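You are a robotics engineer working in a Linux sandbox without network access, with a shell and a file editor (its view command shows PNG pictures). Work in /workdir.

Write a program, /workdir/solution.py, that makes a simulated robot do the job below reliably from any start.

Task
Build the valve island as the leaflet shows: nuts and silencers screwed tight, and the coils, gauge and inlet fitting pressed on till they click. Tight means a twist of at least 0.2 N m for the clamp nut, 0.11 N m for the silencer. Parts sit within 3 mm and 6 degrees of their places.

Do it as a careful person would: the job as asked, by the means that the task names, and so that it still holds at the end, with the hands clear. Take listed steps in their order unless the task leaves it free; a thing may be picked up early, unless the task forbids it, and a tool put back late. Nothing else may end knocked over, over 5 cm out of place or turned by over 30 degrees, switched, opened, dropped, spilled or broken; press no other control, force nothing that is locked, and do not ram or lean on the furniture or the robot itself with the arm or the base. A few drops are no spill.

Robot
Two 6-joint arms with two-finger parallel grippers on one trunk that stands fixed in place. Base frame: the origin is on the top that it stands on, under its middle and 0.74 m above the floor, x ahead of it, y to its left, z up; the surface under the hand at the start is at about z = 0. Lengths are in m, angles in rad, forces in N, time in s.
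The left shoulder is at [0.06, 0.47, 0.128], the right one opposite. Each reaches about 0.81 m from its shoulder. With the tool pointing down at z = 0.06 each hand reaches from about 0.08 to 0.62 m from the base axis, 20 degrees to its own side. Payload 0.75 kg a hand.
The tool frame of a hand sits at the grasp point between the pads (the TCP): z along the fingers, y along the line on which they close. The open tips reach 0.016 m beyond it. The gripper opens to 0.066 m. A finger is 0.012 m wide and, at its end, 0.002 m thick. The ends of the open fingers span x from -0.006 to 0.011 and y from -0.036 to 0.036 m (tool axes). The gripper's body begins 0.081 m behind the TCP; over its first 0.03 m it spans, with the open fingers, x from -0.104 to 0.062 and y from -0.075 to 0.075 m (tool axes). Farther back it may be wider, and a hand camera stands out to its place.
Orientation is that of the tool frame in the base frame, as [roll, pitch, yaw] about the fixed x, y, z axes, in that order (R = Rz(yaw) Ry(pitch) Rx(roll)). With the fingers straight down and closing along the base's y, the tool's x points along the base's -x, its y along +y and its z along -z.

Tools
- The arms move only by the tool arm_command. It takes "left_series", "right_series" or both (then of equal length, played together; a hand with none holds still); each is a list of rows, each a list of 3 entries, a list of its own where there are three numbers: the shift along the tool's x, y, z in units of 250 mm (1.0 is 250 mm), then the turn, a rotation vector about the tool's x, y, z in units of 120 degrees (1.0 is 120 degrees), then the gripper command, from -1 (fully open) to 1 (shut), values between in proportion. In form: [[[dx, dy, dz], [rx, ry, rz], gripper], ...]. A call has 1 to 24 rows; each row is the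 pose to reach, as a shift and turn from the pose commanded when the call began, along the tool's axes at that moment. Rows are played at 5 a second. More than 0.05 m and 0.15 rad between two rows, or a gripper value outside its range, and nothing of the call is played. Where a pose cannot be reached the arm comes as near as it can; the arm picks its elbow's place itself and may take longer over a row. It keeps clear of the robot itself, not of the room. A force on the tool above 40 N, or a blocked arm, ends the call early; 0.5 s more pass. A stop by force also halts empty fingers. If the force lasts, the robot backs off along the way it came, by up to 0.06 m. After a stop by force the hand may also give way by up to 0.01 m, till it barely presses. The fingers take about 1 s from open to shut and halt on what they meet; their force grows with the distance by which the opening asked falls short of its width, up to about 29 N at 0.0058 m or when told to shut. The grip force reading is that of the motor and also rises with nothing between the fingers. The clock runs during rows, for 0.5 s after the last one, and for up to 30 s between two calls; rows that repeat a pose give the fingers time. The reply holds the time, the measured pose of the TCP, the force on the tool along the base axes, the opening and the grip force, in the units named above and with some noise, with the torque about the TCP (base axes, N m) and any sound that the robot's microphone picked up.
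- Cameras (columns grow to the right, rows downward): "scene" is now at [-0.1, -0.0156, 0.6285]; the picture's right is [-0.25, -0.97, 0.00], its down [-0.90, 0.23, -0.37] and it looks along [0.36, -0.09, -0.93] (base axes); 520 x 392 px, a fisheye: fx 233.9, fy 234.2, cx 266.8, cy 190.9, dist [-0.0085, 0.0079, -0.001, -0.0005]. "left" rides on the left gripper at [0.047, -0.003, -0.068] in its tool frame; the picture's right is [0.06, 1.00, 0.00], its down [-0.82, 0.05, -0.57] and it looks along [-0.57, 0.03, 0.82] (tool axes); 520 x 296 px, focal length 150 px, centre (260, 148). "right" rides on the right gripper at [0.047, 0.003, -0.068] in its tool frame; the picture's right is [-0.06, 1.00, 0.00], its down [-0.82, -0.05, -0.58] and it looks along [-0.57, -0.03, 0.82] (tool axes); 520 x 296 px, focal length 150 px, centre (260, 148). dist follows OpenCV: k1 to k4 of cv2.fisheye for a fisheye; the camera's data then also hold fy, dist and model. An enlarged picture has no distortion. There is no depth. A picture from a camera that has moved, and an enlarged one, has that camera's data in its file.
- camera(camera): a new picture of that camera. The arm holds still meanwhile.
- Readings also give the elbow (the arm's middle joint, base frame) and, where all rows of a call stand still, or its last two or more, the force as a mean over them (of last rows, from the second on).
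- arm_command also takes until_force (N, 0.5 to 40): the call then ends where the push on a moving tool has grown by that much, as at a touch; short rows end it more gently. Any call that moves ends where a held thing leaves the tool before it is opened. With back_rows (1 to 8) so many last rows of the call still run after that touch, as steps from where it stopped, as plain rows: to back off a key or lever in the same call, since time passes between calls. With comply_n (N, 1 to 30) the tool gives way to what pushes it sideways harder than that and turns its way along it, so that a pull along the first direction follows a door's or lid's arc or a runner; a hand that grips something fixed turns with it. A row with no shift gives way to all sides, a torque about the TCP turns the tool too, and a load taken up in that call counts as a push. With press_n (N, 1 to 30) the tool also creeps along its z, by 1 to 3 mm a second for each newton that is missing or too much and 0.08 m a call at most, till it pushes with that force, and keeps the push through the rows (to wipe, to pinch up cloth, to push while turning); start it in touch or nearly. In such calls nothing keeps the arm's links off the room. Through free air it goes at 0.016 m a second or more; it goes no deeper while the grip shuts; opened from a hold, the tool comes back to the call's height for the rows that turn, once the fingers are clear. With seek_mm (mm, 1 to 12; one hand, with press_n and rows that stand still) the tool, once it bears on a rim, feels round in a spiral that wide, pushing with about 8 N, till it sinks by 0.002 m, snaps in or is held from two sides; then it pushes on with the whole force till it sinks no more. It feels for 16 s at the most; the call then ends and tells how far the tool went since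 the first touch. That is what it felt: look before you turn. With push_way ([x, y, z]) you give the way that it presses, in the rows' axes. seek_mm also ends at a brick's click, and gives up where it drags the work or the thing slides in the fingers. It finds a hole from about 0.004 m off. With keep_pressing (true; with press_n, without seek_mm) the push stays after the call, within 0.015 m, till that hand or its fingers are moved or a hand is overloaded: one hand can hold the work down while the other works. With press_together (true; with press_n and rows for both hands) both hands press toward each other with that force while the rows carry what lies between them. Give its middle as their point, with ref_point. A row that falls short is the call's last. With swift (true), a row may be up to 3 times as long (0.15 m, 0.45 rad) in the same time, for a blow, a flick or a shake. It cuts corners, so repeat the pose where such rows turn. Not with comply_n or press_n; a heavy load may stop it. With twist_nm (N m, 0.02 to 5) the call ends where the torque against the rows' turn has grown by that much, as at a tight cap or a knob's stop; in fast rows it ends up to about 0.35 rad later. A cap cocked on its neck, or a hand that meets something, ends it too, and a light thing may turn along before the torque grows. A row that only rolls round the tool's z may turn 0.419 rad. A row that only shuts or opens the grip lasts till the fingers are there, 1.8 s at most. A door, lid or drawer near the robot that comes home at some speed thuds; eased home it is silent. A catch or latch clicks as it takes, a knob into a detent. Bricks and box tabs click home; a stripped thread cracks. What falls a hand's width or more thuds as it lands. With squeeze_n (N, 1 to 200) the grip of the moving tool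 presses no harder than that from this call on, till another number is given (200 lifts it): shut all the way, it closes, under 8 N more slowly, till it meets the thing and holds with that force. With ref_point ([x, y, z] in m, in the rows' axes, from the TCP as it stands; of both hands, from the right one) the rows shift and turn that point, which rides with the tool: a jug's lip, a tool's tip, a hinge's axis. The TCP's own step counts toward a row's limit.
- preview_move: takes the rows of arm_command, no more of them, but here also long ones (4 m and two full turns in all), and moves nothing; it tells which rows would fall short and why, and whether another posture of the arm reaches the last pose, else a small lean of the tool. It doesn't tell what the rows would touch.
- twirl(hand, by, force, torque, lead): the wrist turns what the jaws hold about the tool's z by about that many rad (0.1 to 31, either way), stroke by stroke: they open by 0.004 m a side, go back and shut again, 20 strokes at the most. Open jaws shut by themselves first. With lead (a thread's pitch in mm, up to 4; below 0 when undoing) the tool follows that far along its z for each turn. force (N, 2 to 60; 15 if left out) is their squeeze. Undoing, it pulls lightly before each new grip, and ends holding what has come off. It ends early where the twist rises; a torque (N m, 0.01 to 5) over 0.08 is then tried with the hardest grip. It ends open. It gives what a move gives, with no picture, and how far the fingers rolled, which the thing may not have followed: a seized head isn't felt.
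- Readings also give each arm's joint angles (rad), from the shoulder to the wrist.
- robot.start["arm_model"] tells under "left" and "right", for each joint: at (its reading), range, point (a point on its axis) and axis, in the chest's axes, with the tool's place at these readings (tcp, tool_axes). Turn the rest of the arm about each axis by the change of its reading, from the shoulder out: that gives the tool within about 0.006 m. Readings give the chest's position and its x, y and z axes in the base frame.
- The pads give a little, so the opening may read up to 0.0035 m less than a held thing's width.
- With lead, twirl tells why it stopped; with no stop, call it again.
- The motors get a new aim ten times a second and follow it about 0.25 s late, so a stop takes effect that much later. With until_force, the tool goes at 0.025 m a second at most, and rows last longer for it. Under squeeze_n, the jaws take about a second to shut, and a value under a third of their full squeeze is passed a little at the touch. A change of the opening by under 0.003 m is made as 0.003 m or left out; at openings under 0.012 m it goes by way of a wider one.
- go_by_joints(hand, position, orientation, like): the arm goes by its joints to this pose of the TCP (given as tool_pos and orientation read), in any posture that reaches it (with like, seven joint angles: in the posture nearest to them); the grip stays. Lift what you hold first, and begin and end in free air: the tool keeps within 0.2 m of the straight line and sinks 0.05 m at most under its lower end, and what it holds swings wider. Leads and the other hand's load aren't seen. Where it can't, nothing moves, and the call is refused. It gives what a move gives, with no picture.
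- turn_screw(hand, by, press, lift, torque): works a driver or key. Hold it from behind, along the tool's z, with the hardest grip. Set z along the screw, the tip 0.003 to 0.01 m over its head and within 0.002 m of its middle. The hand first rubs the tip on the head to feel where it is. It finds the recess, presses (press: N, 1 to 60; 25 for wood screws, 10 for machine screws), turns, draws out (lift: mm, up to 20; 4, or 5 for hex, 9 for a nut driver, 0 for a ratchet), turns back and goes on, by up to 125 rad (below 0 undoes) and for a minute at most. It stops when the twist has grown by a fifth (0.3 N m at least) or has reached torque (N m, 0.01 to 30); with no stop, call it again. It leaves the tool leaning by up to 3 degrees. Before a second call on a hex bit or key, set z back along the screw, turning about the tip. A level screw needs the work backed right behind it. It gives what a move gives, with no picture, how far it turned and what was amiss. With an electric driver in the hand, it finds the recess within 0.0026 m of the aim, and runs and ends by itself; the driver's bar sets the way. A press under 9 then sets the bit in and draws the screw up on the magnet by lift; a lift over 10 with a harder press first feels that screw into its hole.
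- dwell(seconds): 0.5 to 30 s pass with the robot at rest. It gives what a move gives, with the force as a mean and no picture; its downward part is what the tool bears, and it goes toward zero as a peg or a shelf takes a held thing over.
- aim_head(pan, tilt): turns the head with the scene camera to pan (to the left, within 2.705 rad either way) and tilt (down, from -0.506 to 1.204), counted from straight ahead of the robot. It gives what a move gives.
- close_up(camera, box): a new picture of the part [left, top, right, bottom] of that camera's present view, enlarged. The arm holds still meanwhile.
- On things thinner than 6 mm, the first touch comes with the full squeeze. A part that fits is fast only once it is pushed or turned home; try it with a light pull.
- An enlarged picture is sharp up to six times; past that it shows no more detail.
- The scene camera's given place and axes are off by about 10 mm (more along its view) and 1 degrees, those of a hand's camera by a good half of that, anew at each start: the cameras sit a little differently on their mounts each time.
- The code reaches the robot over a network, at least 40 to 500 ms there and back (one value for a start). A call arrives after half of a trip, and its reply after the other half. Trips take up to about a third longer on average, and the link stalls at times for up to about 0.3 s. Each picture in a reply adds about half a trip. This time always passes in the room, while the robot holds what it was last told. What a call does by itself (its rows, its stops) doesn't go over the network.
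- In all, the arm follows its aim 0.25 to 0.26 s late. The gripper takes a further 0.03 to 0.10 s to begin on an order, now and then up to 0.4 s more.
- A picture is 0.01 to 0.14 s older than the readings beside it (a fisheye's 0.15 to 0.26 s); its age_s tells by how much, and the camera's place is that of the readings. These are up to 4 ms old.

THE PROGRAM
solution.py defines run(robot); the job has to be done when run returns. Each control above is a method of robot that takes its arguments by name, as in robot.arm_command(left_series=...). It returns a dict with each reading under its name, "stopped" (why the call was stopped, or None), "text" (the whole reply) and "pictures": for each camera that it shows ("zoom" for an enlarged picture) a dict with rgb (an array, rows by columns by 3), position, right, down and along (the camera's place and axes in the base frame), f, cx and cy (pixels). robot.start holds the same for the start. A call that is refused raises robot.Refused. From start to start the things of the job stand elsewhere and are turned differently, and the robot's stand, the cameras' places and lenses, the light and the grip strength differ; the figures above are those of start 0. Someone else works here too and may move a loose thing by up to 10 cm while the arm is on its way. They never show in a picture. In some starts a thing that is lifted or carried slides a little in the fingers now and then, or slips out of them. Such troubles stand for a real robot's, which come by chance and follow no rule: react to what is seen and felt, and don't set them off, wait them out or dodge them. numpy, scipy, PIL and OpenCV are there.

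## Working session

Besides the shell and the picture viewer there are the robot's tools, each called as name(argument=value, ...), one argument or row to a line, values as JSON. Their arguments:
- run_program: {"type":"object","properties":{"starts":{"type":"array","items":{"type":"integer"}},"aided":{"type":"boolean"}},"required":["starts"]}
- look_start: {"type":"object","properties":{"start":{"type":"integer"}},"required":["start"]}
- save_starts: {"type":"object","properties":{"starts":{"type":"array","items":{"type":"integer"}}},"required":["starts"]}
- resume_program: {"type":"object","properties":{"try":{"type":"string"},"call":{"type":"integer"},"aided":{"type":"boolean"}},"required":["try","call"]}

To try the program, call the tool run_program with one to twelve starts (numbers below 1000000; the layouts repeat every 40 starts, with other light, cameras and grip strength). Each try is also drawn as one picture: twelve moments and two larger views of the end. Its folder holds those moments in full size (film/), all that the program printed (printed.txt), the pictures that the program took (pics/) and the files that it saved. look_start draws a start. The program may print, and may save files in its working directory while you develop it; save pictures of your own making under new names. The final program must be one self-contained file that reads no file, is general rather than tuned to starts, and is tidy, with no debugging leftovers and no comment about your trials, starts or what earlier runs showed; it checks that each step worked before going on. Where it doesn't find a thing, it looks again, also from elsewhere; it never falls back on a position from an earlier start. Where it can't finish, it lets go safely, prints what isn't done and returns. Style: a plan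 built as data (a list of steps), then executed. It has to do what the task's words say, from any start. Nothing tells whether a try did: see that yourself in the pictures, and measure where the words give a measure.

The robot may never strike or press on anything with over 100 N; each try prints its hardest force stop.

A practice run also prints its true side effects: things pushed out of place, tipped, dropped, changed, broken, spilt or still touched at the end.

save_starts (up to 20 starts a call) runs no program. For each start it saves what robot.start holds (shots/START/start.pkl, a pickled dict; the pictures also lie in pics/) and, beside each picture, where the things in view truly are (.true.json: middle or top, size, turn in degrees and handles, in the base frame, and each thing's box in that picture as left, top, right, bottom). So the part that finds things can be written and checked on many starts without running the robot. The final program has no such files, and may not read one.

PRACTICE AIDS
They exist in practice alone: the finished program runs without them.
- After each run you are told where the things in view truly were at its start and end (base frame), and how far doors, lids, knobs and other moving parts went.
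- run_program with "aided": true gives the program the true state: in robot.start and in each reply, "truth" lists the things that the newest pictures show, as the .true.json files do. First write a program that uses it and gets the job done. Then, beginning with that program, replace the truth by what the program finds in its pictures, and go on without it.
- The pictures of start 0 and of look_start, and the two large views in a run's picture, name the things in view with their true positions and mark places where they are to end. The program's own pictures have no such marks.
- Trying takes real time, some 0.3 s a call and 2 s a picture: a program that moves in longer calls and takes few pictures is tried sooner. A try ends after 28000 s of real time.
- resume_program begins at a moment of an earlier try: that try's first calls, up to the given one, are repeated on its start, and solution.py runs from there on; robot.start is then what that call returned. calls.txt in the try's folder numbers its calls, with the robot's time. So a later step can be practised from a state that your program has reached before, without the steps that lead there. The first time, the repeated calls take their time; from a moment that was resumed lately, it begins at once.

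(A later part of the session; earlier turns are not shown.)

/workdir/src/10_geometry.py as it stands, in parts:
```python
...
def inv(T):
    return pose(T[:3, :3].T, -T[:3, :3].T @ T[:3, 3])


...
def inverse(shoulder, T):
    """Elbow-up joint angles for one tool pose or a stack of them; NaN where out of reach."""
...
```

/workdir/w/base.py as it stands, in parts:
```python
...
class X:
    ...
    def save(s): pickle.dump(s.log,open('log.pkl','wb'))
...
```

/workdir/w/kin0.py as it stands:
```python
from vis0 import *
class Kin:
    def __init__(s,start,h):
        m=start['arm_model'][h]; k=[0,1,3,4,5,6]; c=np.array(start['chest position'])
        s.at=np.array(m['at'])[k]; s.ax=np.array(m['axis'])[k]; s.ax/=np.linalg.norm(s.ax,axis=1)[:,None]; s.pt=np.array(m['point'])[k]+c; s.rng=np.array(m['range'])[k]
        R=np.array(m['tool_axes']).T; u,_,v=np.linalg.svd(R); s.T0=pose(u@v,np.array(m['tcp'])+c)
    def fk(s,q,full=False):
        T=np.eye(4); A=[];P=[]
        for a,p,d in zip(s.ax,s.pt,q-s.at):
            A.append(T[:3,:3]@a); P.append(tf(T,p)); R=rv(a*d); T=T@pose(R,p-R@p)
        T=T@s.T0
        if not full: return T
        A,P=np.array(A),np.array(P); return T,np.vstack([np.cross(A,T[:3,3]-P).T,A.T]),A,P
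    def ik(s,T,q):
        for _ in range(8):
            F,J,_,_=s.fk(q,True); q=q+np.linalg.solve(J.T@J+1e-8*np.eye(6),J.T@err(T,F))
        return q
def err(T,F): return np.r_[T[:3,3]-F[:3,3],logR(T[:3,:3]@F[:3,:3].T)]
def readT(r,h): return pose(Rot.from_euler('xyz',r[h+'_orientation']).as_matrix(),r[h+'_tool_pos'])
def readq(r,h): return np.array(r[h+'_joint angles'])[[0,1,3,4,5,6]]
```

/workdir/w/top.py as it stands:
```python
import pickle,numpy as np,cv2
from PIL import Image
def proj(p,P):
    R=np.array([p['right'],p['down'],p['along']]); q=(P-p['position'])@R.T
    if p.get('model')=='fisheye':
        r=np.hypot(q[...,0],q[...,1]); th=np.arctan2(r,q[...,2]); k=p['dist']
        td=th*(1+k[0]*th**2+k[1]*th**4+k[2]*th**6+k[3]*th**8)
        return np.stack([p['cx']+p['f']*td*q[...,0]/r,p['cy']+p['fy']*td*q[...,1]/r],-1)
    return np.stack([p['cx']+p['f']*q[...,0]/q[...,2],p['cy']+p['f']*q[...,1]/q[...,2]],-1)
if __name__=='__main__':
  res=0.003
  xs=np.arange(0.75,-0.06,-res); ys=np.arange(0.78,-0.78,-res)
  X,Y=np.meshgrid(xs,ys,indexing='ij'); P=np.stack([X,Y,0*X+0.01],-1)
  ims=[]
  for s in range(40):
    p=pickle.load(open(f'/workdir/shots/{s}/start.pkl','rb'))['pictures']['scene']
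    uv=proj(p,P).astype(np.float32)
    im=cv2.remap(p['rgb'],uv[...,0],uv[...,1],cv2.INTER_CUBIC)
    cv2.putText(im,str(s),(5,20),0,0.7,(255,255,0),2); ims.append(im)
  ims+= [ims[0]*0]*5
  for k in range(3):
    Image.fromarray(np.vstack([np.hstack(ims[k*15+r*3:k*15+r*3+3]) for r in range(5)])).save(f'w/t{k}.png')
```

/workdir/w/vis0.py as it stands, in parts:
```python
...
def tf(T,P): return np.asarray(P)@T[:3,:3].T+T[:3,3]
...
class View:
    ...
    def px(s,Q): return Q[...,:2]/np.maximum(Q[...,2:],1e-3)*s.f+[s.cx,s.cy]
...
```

View /workdir/w/c.png

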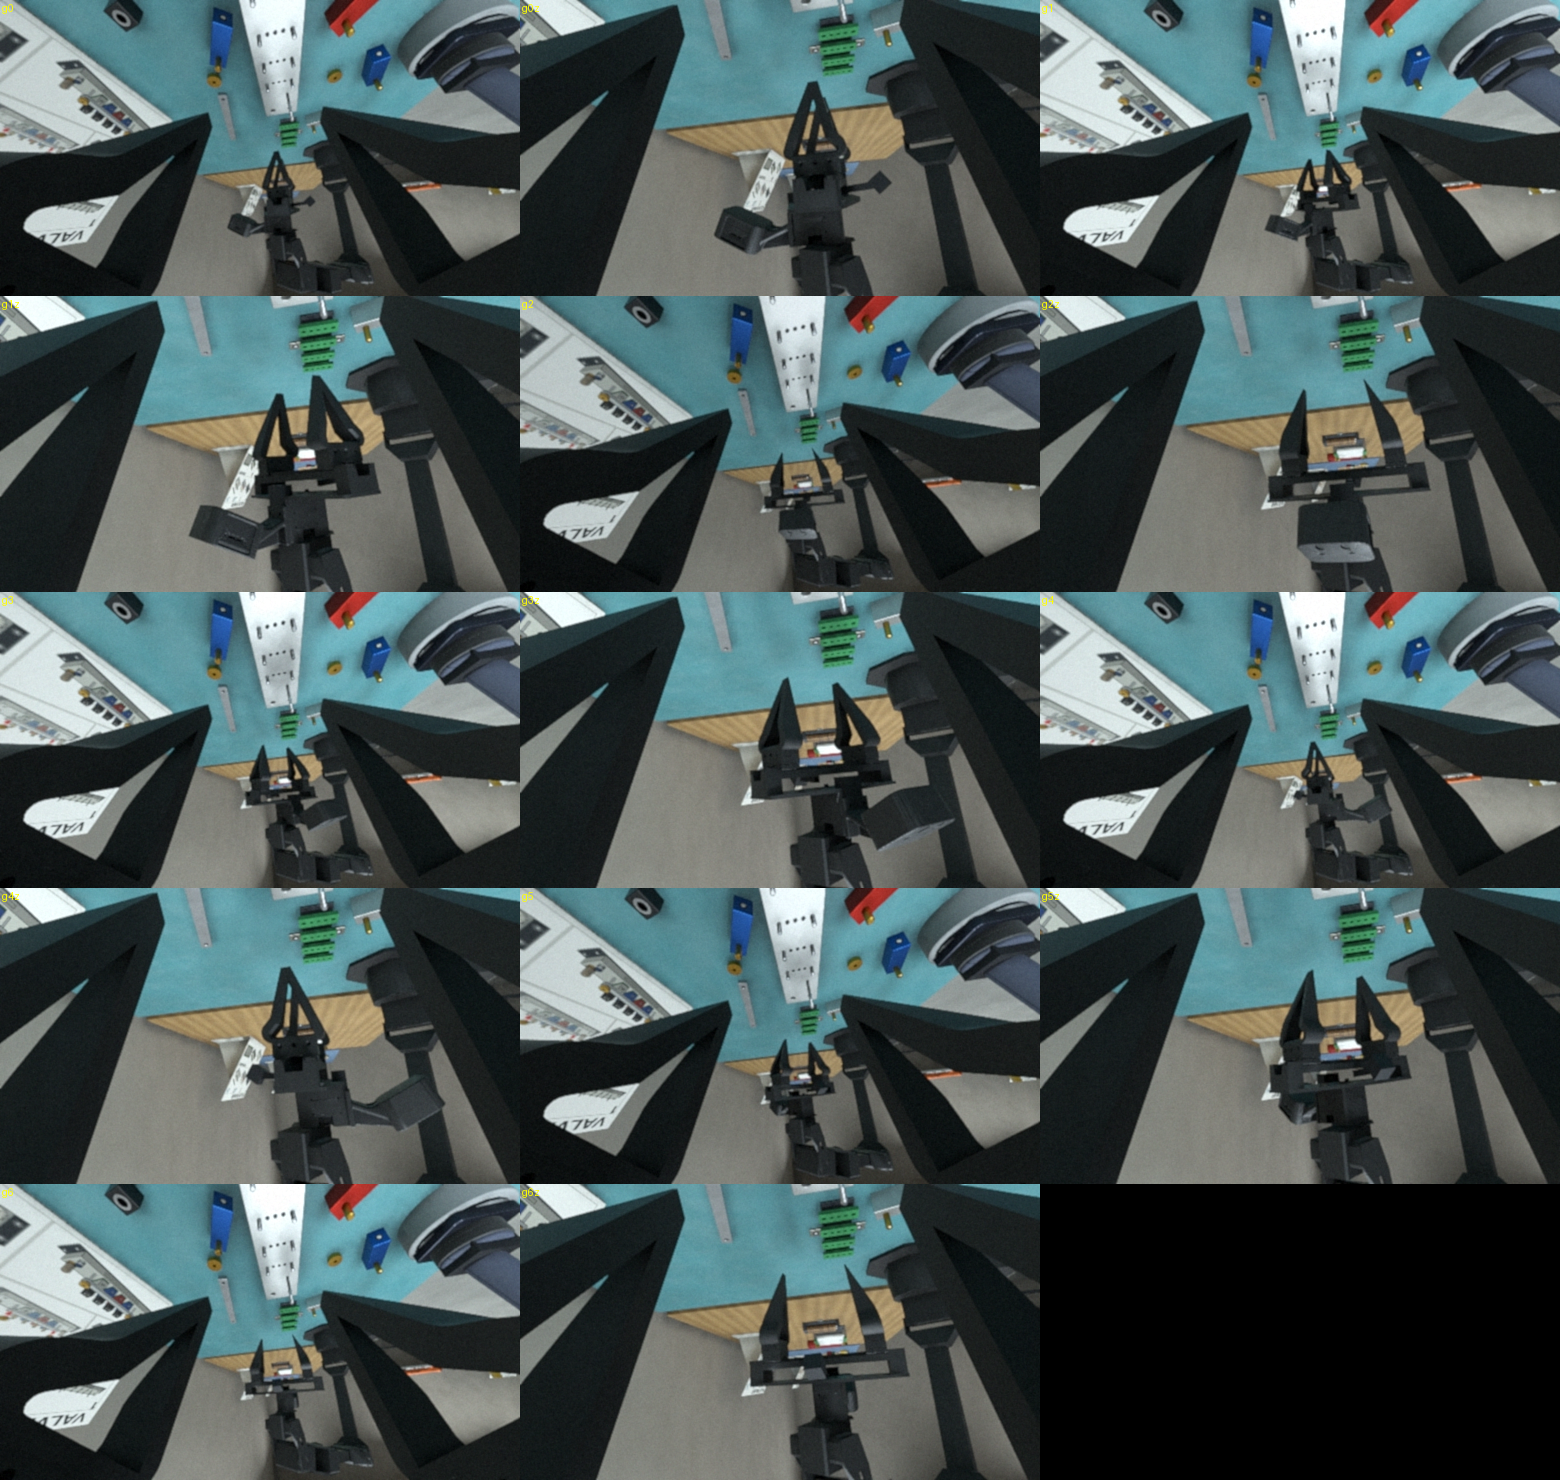

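```bash
cd /workdir && cat > w/t8.py <<'EOF'
import sys; sys.path.insert(0,'w')
from kin0 import *; import pickle
from PIL import Image
L={e['tag']:e for e in pickle.load(open('runs/009_start1/log.pkl','rb'))}; ims=[]
for t,ax in(('g0z',0),('g4z',0),('g6z',1)):
    e=L[t]; v=View(e['pic']); T=readT(e['read'],'left')
    a,z=np.meshgrid(np.arange(-130,130,.5),np.arange(-200,60,.5)); P=np.zeros(a.shape+(3,)); P[...,ax]=a; P[...,2]=z
    uv=v.px(tf(inv(v.T)@T,P/1e3)).astype(np.float32); im=cv2.remap((255*(v.rgb/255)**.55).astype(np.uint8),uv[...,0],uv[...,1],cv2.INTER_CUBIC)
    for k in range(-120,130,20): im[:,(k+130)*2]=im[:,(k+130)*2]*.6+[100,0,0]; cv2.putText(im,str(k),((k+130)*2-10,515),0,.35,(255,255,0))
    for k in range(-200,60,20): im[(k+200)*2]=im[(k+200)*2]*.6+[100,0,0]; cv2.putText(im,str(k),(0,(k+200)*2+4),0,.35,(255,255,0))
    ims.append(im)
Image.fromarray(np.hstack(ims)).save('w/c.png')
EOF
python3 w/t8.py; cat > w/t7.py <<'EOF'
exec(open('/workdir/src/10_geometry.py').read())
import pickle, matplotlib
EOF
python3 w/t7.py; cat > w/t7.py <<'EOF'
exec(open('/workdir/src/10_geometry.py').read())
import pickle
np.set_printoptions(precision=2,suppress=True,linewidth=170)
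S=np.array([.06,-.47,.128]); D=pickle.load(open('/workdir/runs/009_start1/sys.pkl','rb'))
c=np.array([inverse(S,d['C']) for d in D])*1e3; q=np.array([inverse(S,d['T']) for d in D])*1e3; qr=np.array([d['q'] for d in D])[:,[0,1,3,4,5,6]]*1e3
print('ik - reading',(q-qr).mean(0),(q-qr).std(0))
t=np.array([d['t'] for d in D]); big=np.array([d['tag']=='big' for d in D]); seg=np.cumsum(big)-1
for j in range(6):
    def pred(x,dz=0):
        lag=c[1:,j]-q[:-1,j]-x[2+seg[1:]]; lag=np.clip(lag,-x[0],x[0])*np.exp(-np.diff(t)*x[1]); return (c[1:,j]-lag-x[2+seg[1:]]-q[1:,j])[~big[1:]]
    r=least_squares(pred,[5,0,0,0,0],loss='soft_l1'); print(j+1,r.x,'rms',r.fun.std().round(2))
# cartesian residual by segment
for s in range(3):
    i=np.nonzero(seg==s)[0]
    print(s,'J2 lag',(c-q)[i,1].round(0)); print(s,'J3 lag',(c-q)[i,2].round(0)); print('  dq2',np.diff(qr[i,1]).round(0)); print('  dq3',np.diff(qr[i,2]).round(0))
EOF
python3 w/t7.py
```

```text
ik - reading [-0.03 -1.94  2.59 -0.38 -1.36  0.95] [0.75 0.84 1.12 0.91 1.06 0.96]
1 [ 2.66 -0.03 -1.84 -1.63 -3.08] rms 1.03
2 [ 16.12   0.06 -14.18   0.51 -13.93] rms 2.29
3 [ 7.4   0.11  2.5  -1.78  2.41] rms 3.2
4 [3.26 0.05 5.73 3.07 8.15] rms 1.64
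5 [ 8.77  0.75 -6.23 -0.74 -4.4 ] rms 2.76
6 [ 1.9  -0.2  -1.17 -0.96 -1.77] rms 2.05
0 J2 lag [  4.   4.   2.   3.  -0.  -9. -14. -27. -13. -13. -13.  -6.  -1.  -6.  -6.  -3.  -6.  -7.   2. -11. -32. -32. -29. -24. -23. -21. -21. -10. -22. -32. -30. -29. -13.
 -19. -22. -29. -31. -13. -11.]
0 J3 lag [-11. -13. -10.  -9.  -1.  -7.  -6.   5.  -2.   5.   6.  12.  -0.   6.  11.  16.   7.   8.   7.  -2.   8.  10.  15.   9.   8.   0.   3.   4.  10.   7.  -0.  -0.   5.
   6. -11.  -0.   0.   9.   6.]
  dq2 [  1.   2.   0.   0.   2.  -2.  -3.  -2.   0.   2.  -2.   3.  25.   3.   0.   2.   0.   7.   0.  -2.  -1.   0.  -2.   0.   0.  -2.   0.   0. -10.  -6.   0.   0.   0.
   0. -50.  -2.   0.   0.]
  dq3 [ -2.   0.  -2.   0. -10.  -5.   0. -18.  -1.   0.   0.   0. -30.   0.  16.  19.   0.  19.   0.  -4.   0.   2.   7.   0.   0.   0.   9.   0.   5.   0.  -2.   2.   0.
  -2. -45.  -5.  -4.   0.]
1 J2 lag [-11.  -9.  -8.  -7.   4.  -2.   2.   6.  -9. -11. -10. -14.  -9.  -4.  -3.  -9.  -6.  -6.   3.   6.   4.   2.   7.   2.   2. -11. -11.   1.   9.  -6.  -3.  -3.   7.
 -16. -11.  -9.  -1.  -2.  -2.]
1 J3 lag [  6.   1.  -1.  -2.  -5.   5.   3.   3.   6.   9.   8.   8.  -7. -11.  -5.  -7.  -4.  -3.  -6. -12.  -5.   0.   4.  -6.  -4.   4.  -9.  -6.   4.   7.   3.   2. -10.
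  -7.   5.   5.   1.   3.   2.]
  dq2 [ -2.  -2.   0.   0.   0.  -2.   2.  -2.   0.   0. -24.  -5.   0.   0.   0.   0.   0.   0.   8.   6.   0.   0.   8.   0.   0.   0.  -1.   3.   2.   0.   0.  26. -12.
 -25.  -1.   0.   0.   0.]
  dq3 [  5.   2.   1.   0.   2.   5.   4.   7.   3.   0.  16.   0.  -7. -10.  -7.  -2.   0.   0. -35.  -2.   0.  11.  -4.   0.   7.   0.  -2.   4.   2.   8.   0. -17. -16.
  12.   9.   4.   0.   1.]
2 J2 lag [ -4.  -8.  -8.  -9.  -4.  -5.  -7.   3.  -7. -24. -23. -13. -26. -19. -13.  -3. -12. -14.  -4.  -6.  -3.   5.  -2. -13. -13. -13. -30. -26.   3.   1.  -6.  -6.  -4.
 -24.  -1. -25. -28.  -1.   0.]
2 J3 lag [ -1.   6.   6.   8.  13.   8.   4.   4.  -1.   0.  -1.   3.   3.  -4.   1.   8.  10.  11.   7.   7.   9.   5.   5.   8.   8.   6.   7.  -0. -11.  -8.  -5.  -3.   1.
  -3.   5.   7.   3.   8.   1.]
  dq2 [  4.   1.   0.  13.   1.  11.   8.   2.   0.  -2.   0. -68.   0.   0.   0.   0.   0.   0.   2.   2.  51.  10.   0.   0.   0. -28.   0.   7.  12.   0.   0.  12.   0.
   0.   0.  -3.  -2.   0.]
  dq3 [ -7.   0.  -1.   5.   0. -12.  54.  -4.   4.   0.   2. -34. -35.  -3.   2.   5.   0.   5.   0.   2.  16.   0.   0.   0.  22.   0.   0.  -8.  -4.  -3.   0. -44.  -5.
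   3.   2.   0.  26.   2.]Traceback (most recent call last):
  File "/workdir/w/t7.py", line 2, in <module>
    import pickle, matplotlib
ModuleNotFoundError: No module named 'matplotlib'
```

View /workdir/w/c.png

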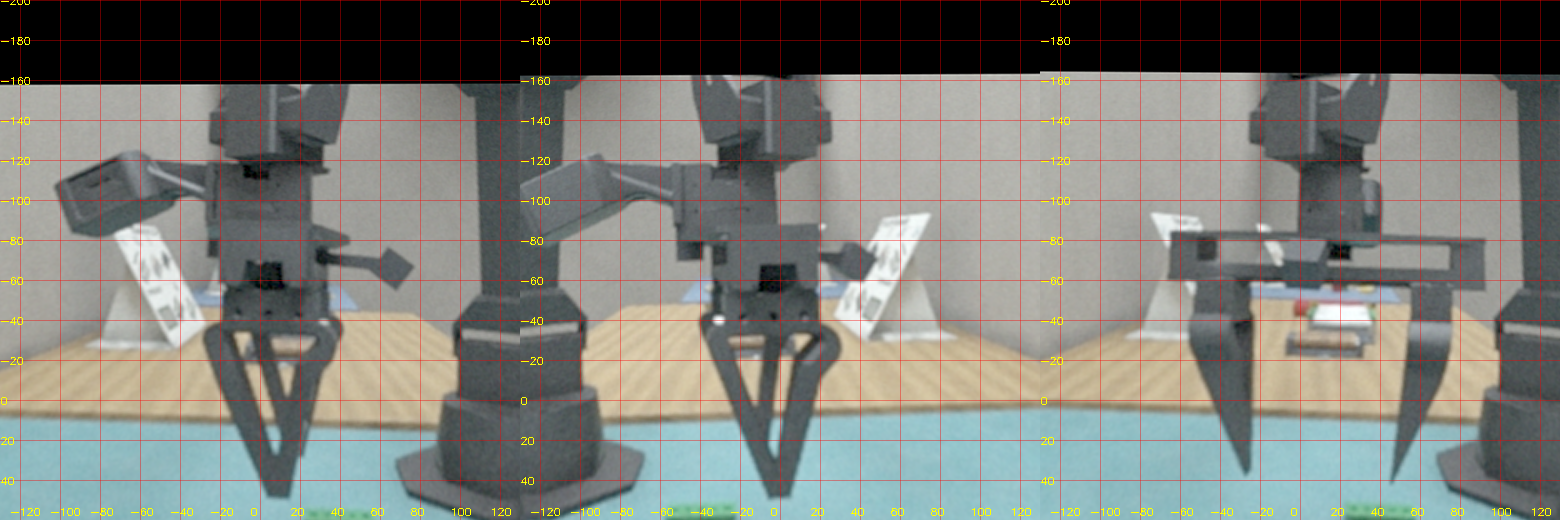

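```bash
cd /workdir
cat > w/t9.py <<'EOF'
import sys; sys.path.insert(0,'w')
import pickle,numpy as np,cv2,json
from top import proj
np.set_printoptions(precision=2,suppress=True,linewidth=170)
out={}
for s in range(40):
    st=pickle.load(open(f'shots/{s}/start.pkl','rb'))
    for c,p in st['pictures'].items():
        im=cv2.blur(p['rgb'].astype(np.float32),(3,3))+3; u=np.log(im[...,0]/im[...,1]); v=np.log(im[...,2]/im[...,1]); g=im[...,1]
        t=(u<-.2)&(abs(v)<.2)&(g>50); out.setdefault(c+' table',[]).append([np.median(u[t]),np.median(v[t]),np.median(g[t]),np.percentile(u[t],95)-np.median(u[t]),np.std((p['rgb'][...,1]-g)[t].clip(-12,6))])
        for n,m in dict(white=(g>170)&(abs(u)<.2)&(abs(v)<.25),blue=(v>.4)&(g>25),red=u>.9,green=(v<-.3)&(u<-.4)&(g>50),dark=(g<35)&(g>8)).items():
            if m.sum()>20: out.setdefault(c+' '+n,[]).append([np.median(u[m]),np.median(v[m]),np.median(g[m])])
for k,a in sorted(out.items()): a=np.array(a); print(k,len(a),'mean',a.mean(0),'min',a.min(0),'max',a.max(0))
EOF
python3 w/t9.py; python3 - <<'EOF'
import pickle,numpy as np
from PIL import Image
L={e['tag']:e for e in pickle.load(open('/workdir/runs/007_start15/log.pkl','rb'))}
ims=[L[t]['pic']['rgb'] for t in('valve0z','valve1z','valve3z','coil0z','coil1z','coil3z','fleft1','fleft0','fright1z')]
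Image.fromarray(np.vstack([np.hstack(ims[i:i+3]) for i in(0,3,6)])).save('/workdir/w/c.png')
EOF
ls runs/003_start1/pics runs/005_start1/pics | head -40
```

```text
left blue 34 mean [-0.8   0.55 68.15] min [-1.29  0.47 33.22] max [ -0.65   0.63 114.89]
left dark 40 mean [-0.07 -0.07 22.16] min [-0.18 -0.22 17.  ] max [ 0.1   0.03 29.22]
left green 39 mean [ -0.6   -0.41 123.49] min [-0.7  -0.47 94.78] max [ -0.5   -0.32 180.22]
left red 28 mean [ 1.2  -0.24 31.32] min [ 1.06 -0.39 15.39] max [ 1.34 -0.14 58.56]
left table 40 mean [ -0.39   0.   122.91   0.08   2.11] min [-0.46 -0.07 98.56  0.06  1.36] max [ -0.33   0.07 171.89   0.11   2.75]
left white 40 mean [ -0.    -0.05 202.02] min [ -0.06  -0.11 173.33] max [  0.06   0.01 256.  ]
right blue 31 mean [-0.93  0.54 55.33] min [-1.41  0.42 29.89] max [ -0.59   0.7  138.44]
right dark 40 mean [-0.08 -0.07 22.18] min [-0.19 -0.15 12.89] max [ 0.06  0.01 27.44]
right green 34 mean [ -0.67  -0.45 110.15] min [-0.76 -0.51 69.44] max [ -0.58  -0.38 150.5 ]
right red 29 mean [ 1.14 -0.22 33.05] min [ 0.96 -0.31 14.11] max [ 1.31 -0.11 75.94]
right table 40 mean [ -0.38  -0.01 122.4    0.11   2.12] min [-0.45 -0.06 90.78  0.06  1.26] max [ -0.3    0.06 165.44   0.14   2.69]
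right white 40 mean [  0.    -0.06 201.82] min [ -0.05  -0.11 175.72] max [  0.08   0.   246.  ]
scene blue 40 mean [-0.8   0.52 53.11] min [-1.02  0.45 37.  ] max [-0.6   0.59 87.89]
scene dark 40 mean [-0.04 -0.06 26.53] min [-0.12 -0.17 22.33] max [ 0.05  0.04 30.  ]
scene green 40 mean [ -0.63  -0.41 105.86] min [-0.7  -0.48 82.89] max [ -0.53  -0.36 127.89]
scene red 38 mean [ 1.13 -0.23 31.08] min [ 1.03 -0.39 17.89] max [ 1.27 -0.12 61.33]
scene table 40 mean [ -0.38  -0.01 126.03   0.12   2.48] min [-0.43 -0.09 95.    0.07  1.84] max [ -0.31   0.06 150.89   0.15   2.97]
scene white 39 mean [  0.01  -0.07 190.94] min [ -0.04  -0.14 170.89] max [  0.06  -0.   211.78]
runs/003_start1/pics:
000_left.json
000_left.png
000_right.json
000_right.png
000_scene.json
000_scene.png
001_zoom.json
001_zoom.png
002_zoom.json
002_zoom.png
003_zoom.json
003_zoom.png
004_zoom.json
004_zoom.png
005_zoom.json
005_zoom.png
006_zoom.json
006_zoom.png
007_zoom.json
007_zoom.png
008_zoom.json
008_zoom.png
009_scene.json
009_scene.png

runs/005_start1/pics:
000_left.json
000_left.png
000_right.json
000_right.png
000_scene.json
000_scene.png
```

View /workdir/w/c.png

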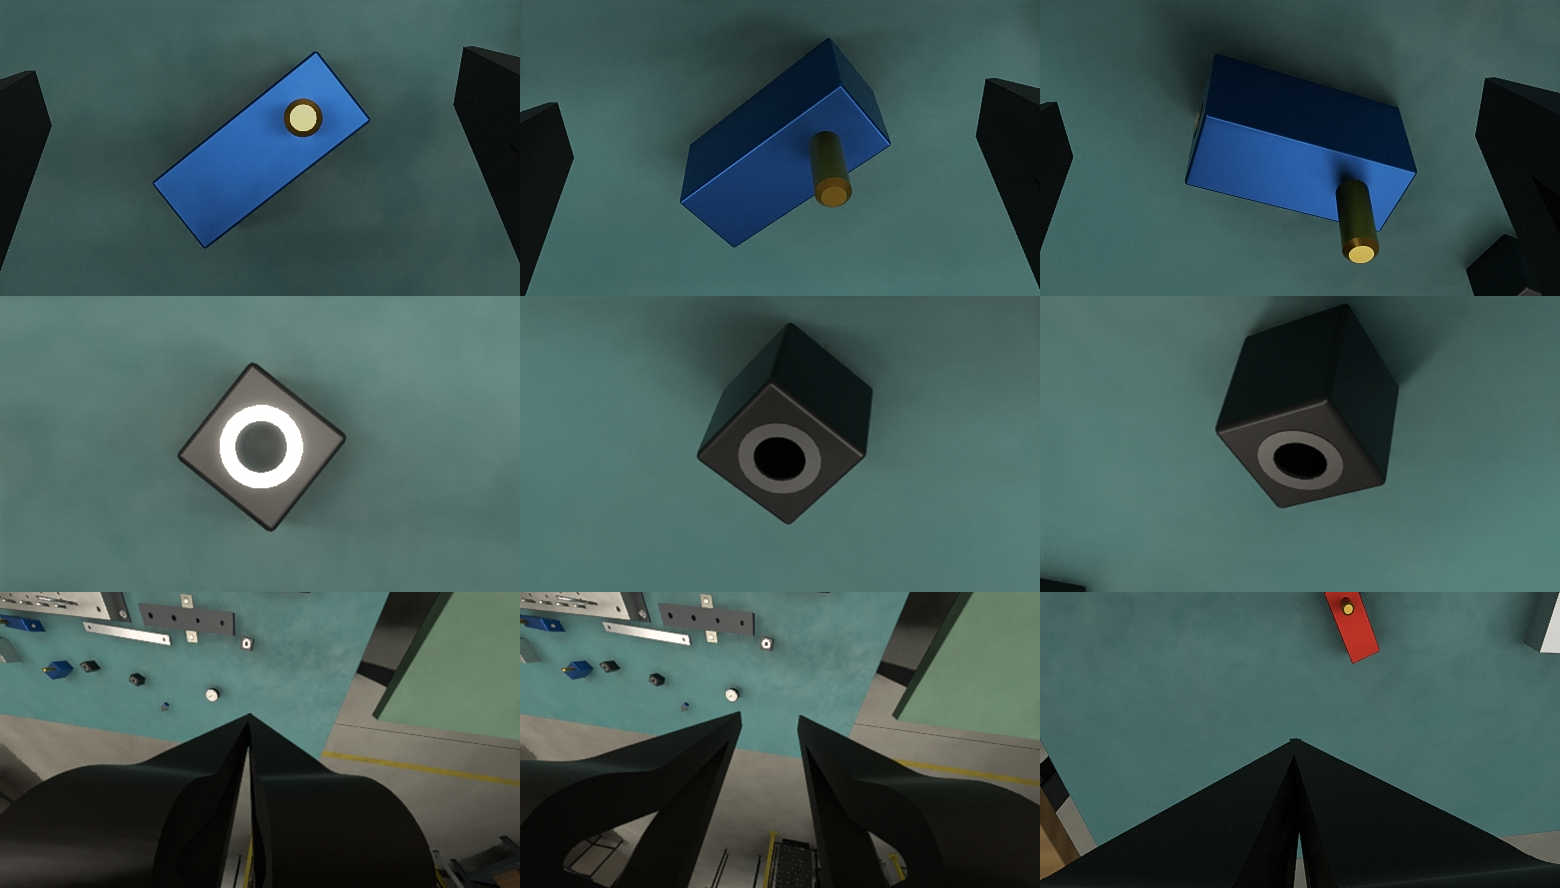

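```bash
cd /workdir && python3 - <<'EOF'
import json,glob,collections
seen=collections.defaultdict(dict)
for f in glob.glob('shots/*/pics/*.true.json'):
    s=int(f.split('/')[1])
    for t in json.load(open(f))['things']: seen[t['name']][(s,tuple(t['centre']))]=t
for n,d in seen.items():
    print(n,len(d),collections.Counter((tuple(t['size']),t['tilt'],t['centre'][2]) for t in d.values()).most_common(12))
for n in seen:
    if 'gauge' in n: print([(k[0],t['tilt']) for k,t in sorted(seen[n].items())])
EOF
```

```text
clamp bar 40 [(((0.208, 0.018, 0.01), 0, 0.005), 40)]
seal plate 160 [(((0.024, 0.056, 0.006), 0, 0.017), 160)]
blue valve 80 [(((0.024, 0.058, 0.055), 0, 0.028), 80)]
red valve 40 [(((0.024, 0.058, 0.055), 0, 0.028), 40)]
silver valve 40 [(((0.024, 0.058, 0.055), 0, 0.028), 40)]
solenoid coil 160 [(((0.023, 0.023, 0.026), 0, 0.013), 160)]
clamp nut 79 [(((0.026, 0.026, 0.015), 0, 0.008), 76), (((0.026, 0.026, 0.015), 3, 0.008), 3)]
silencer 41 [(((0.022, 0.019, 0.047), 91, 0.009), 40), (((0.022, 0.019, 0.047), 110, 0.016), 1)]
```

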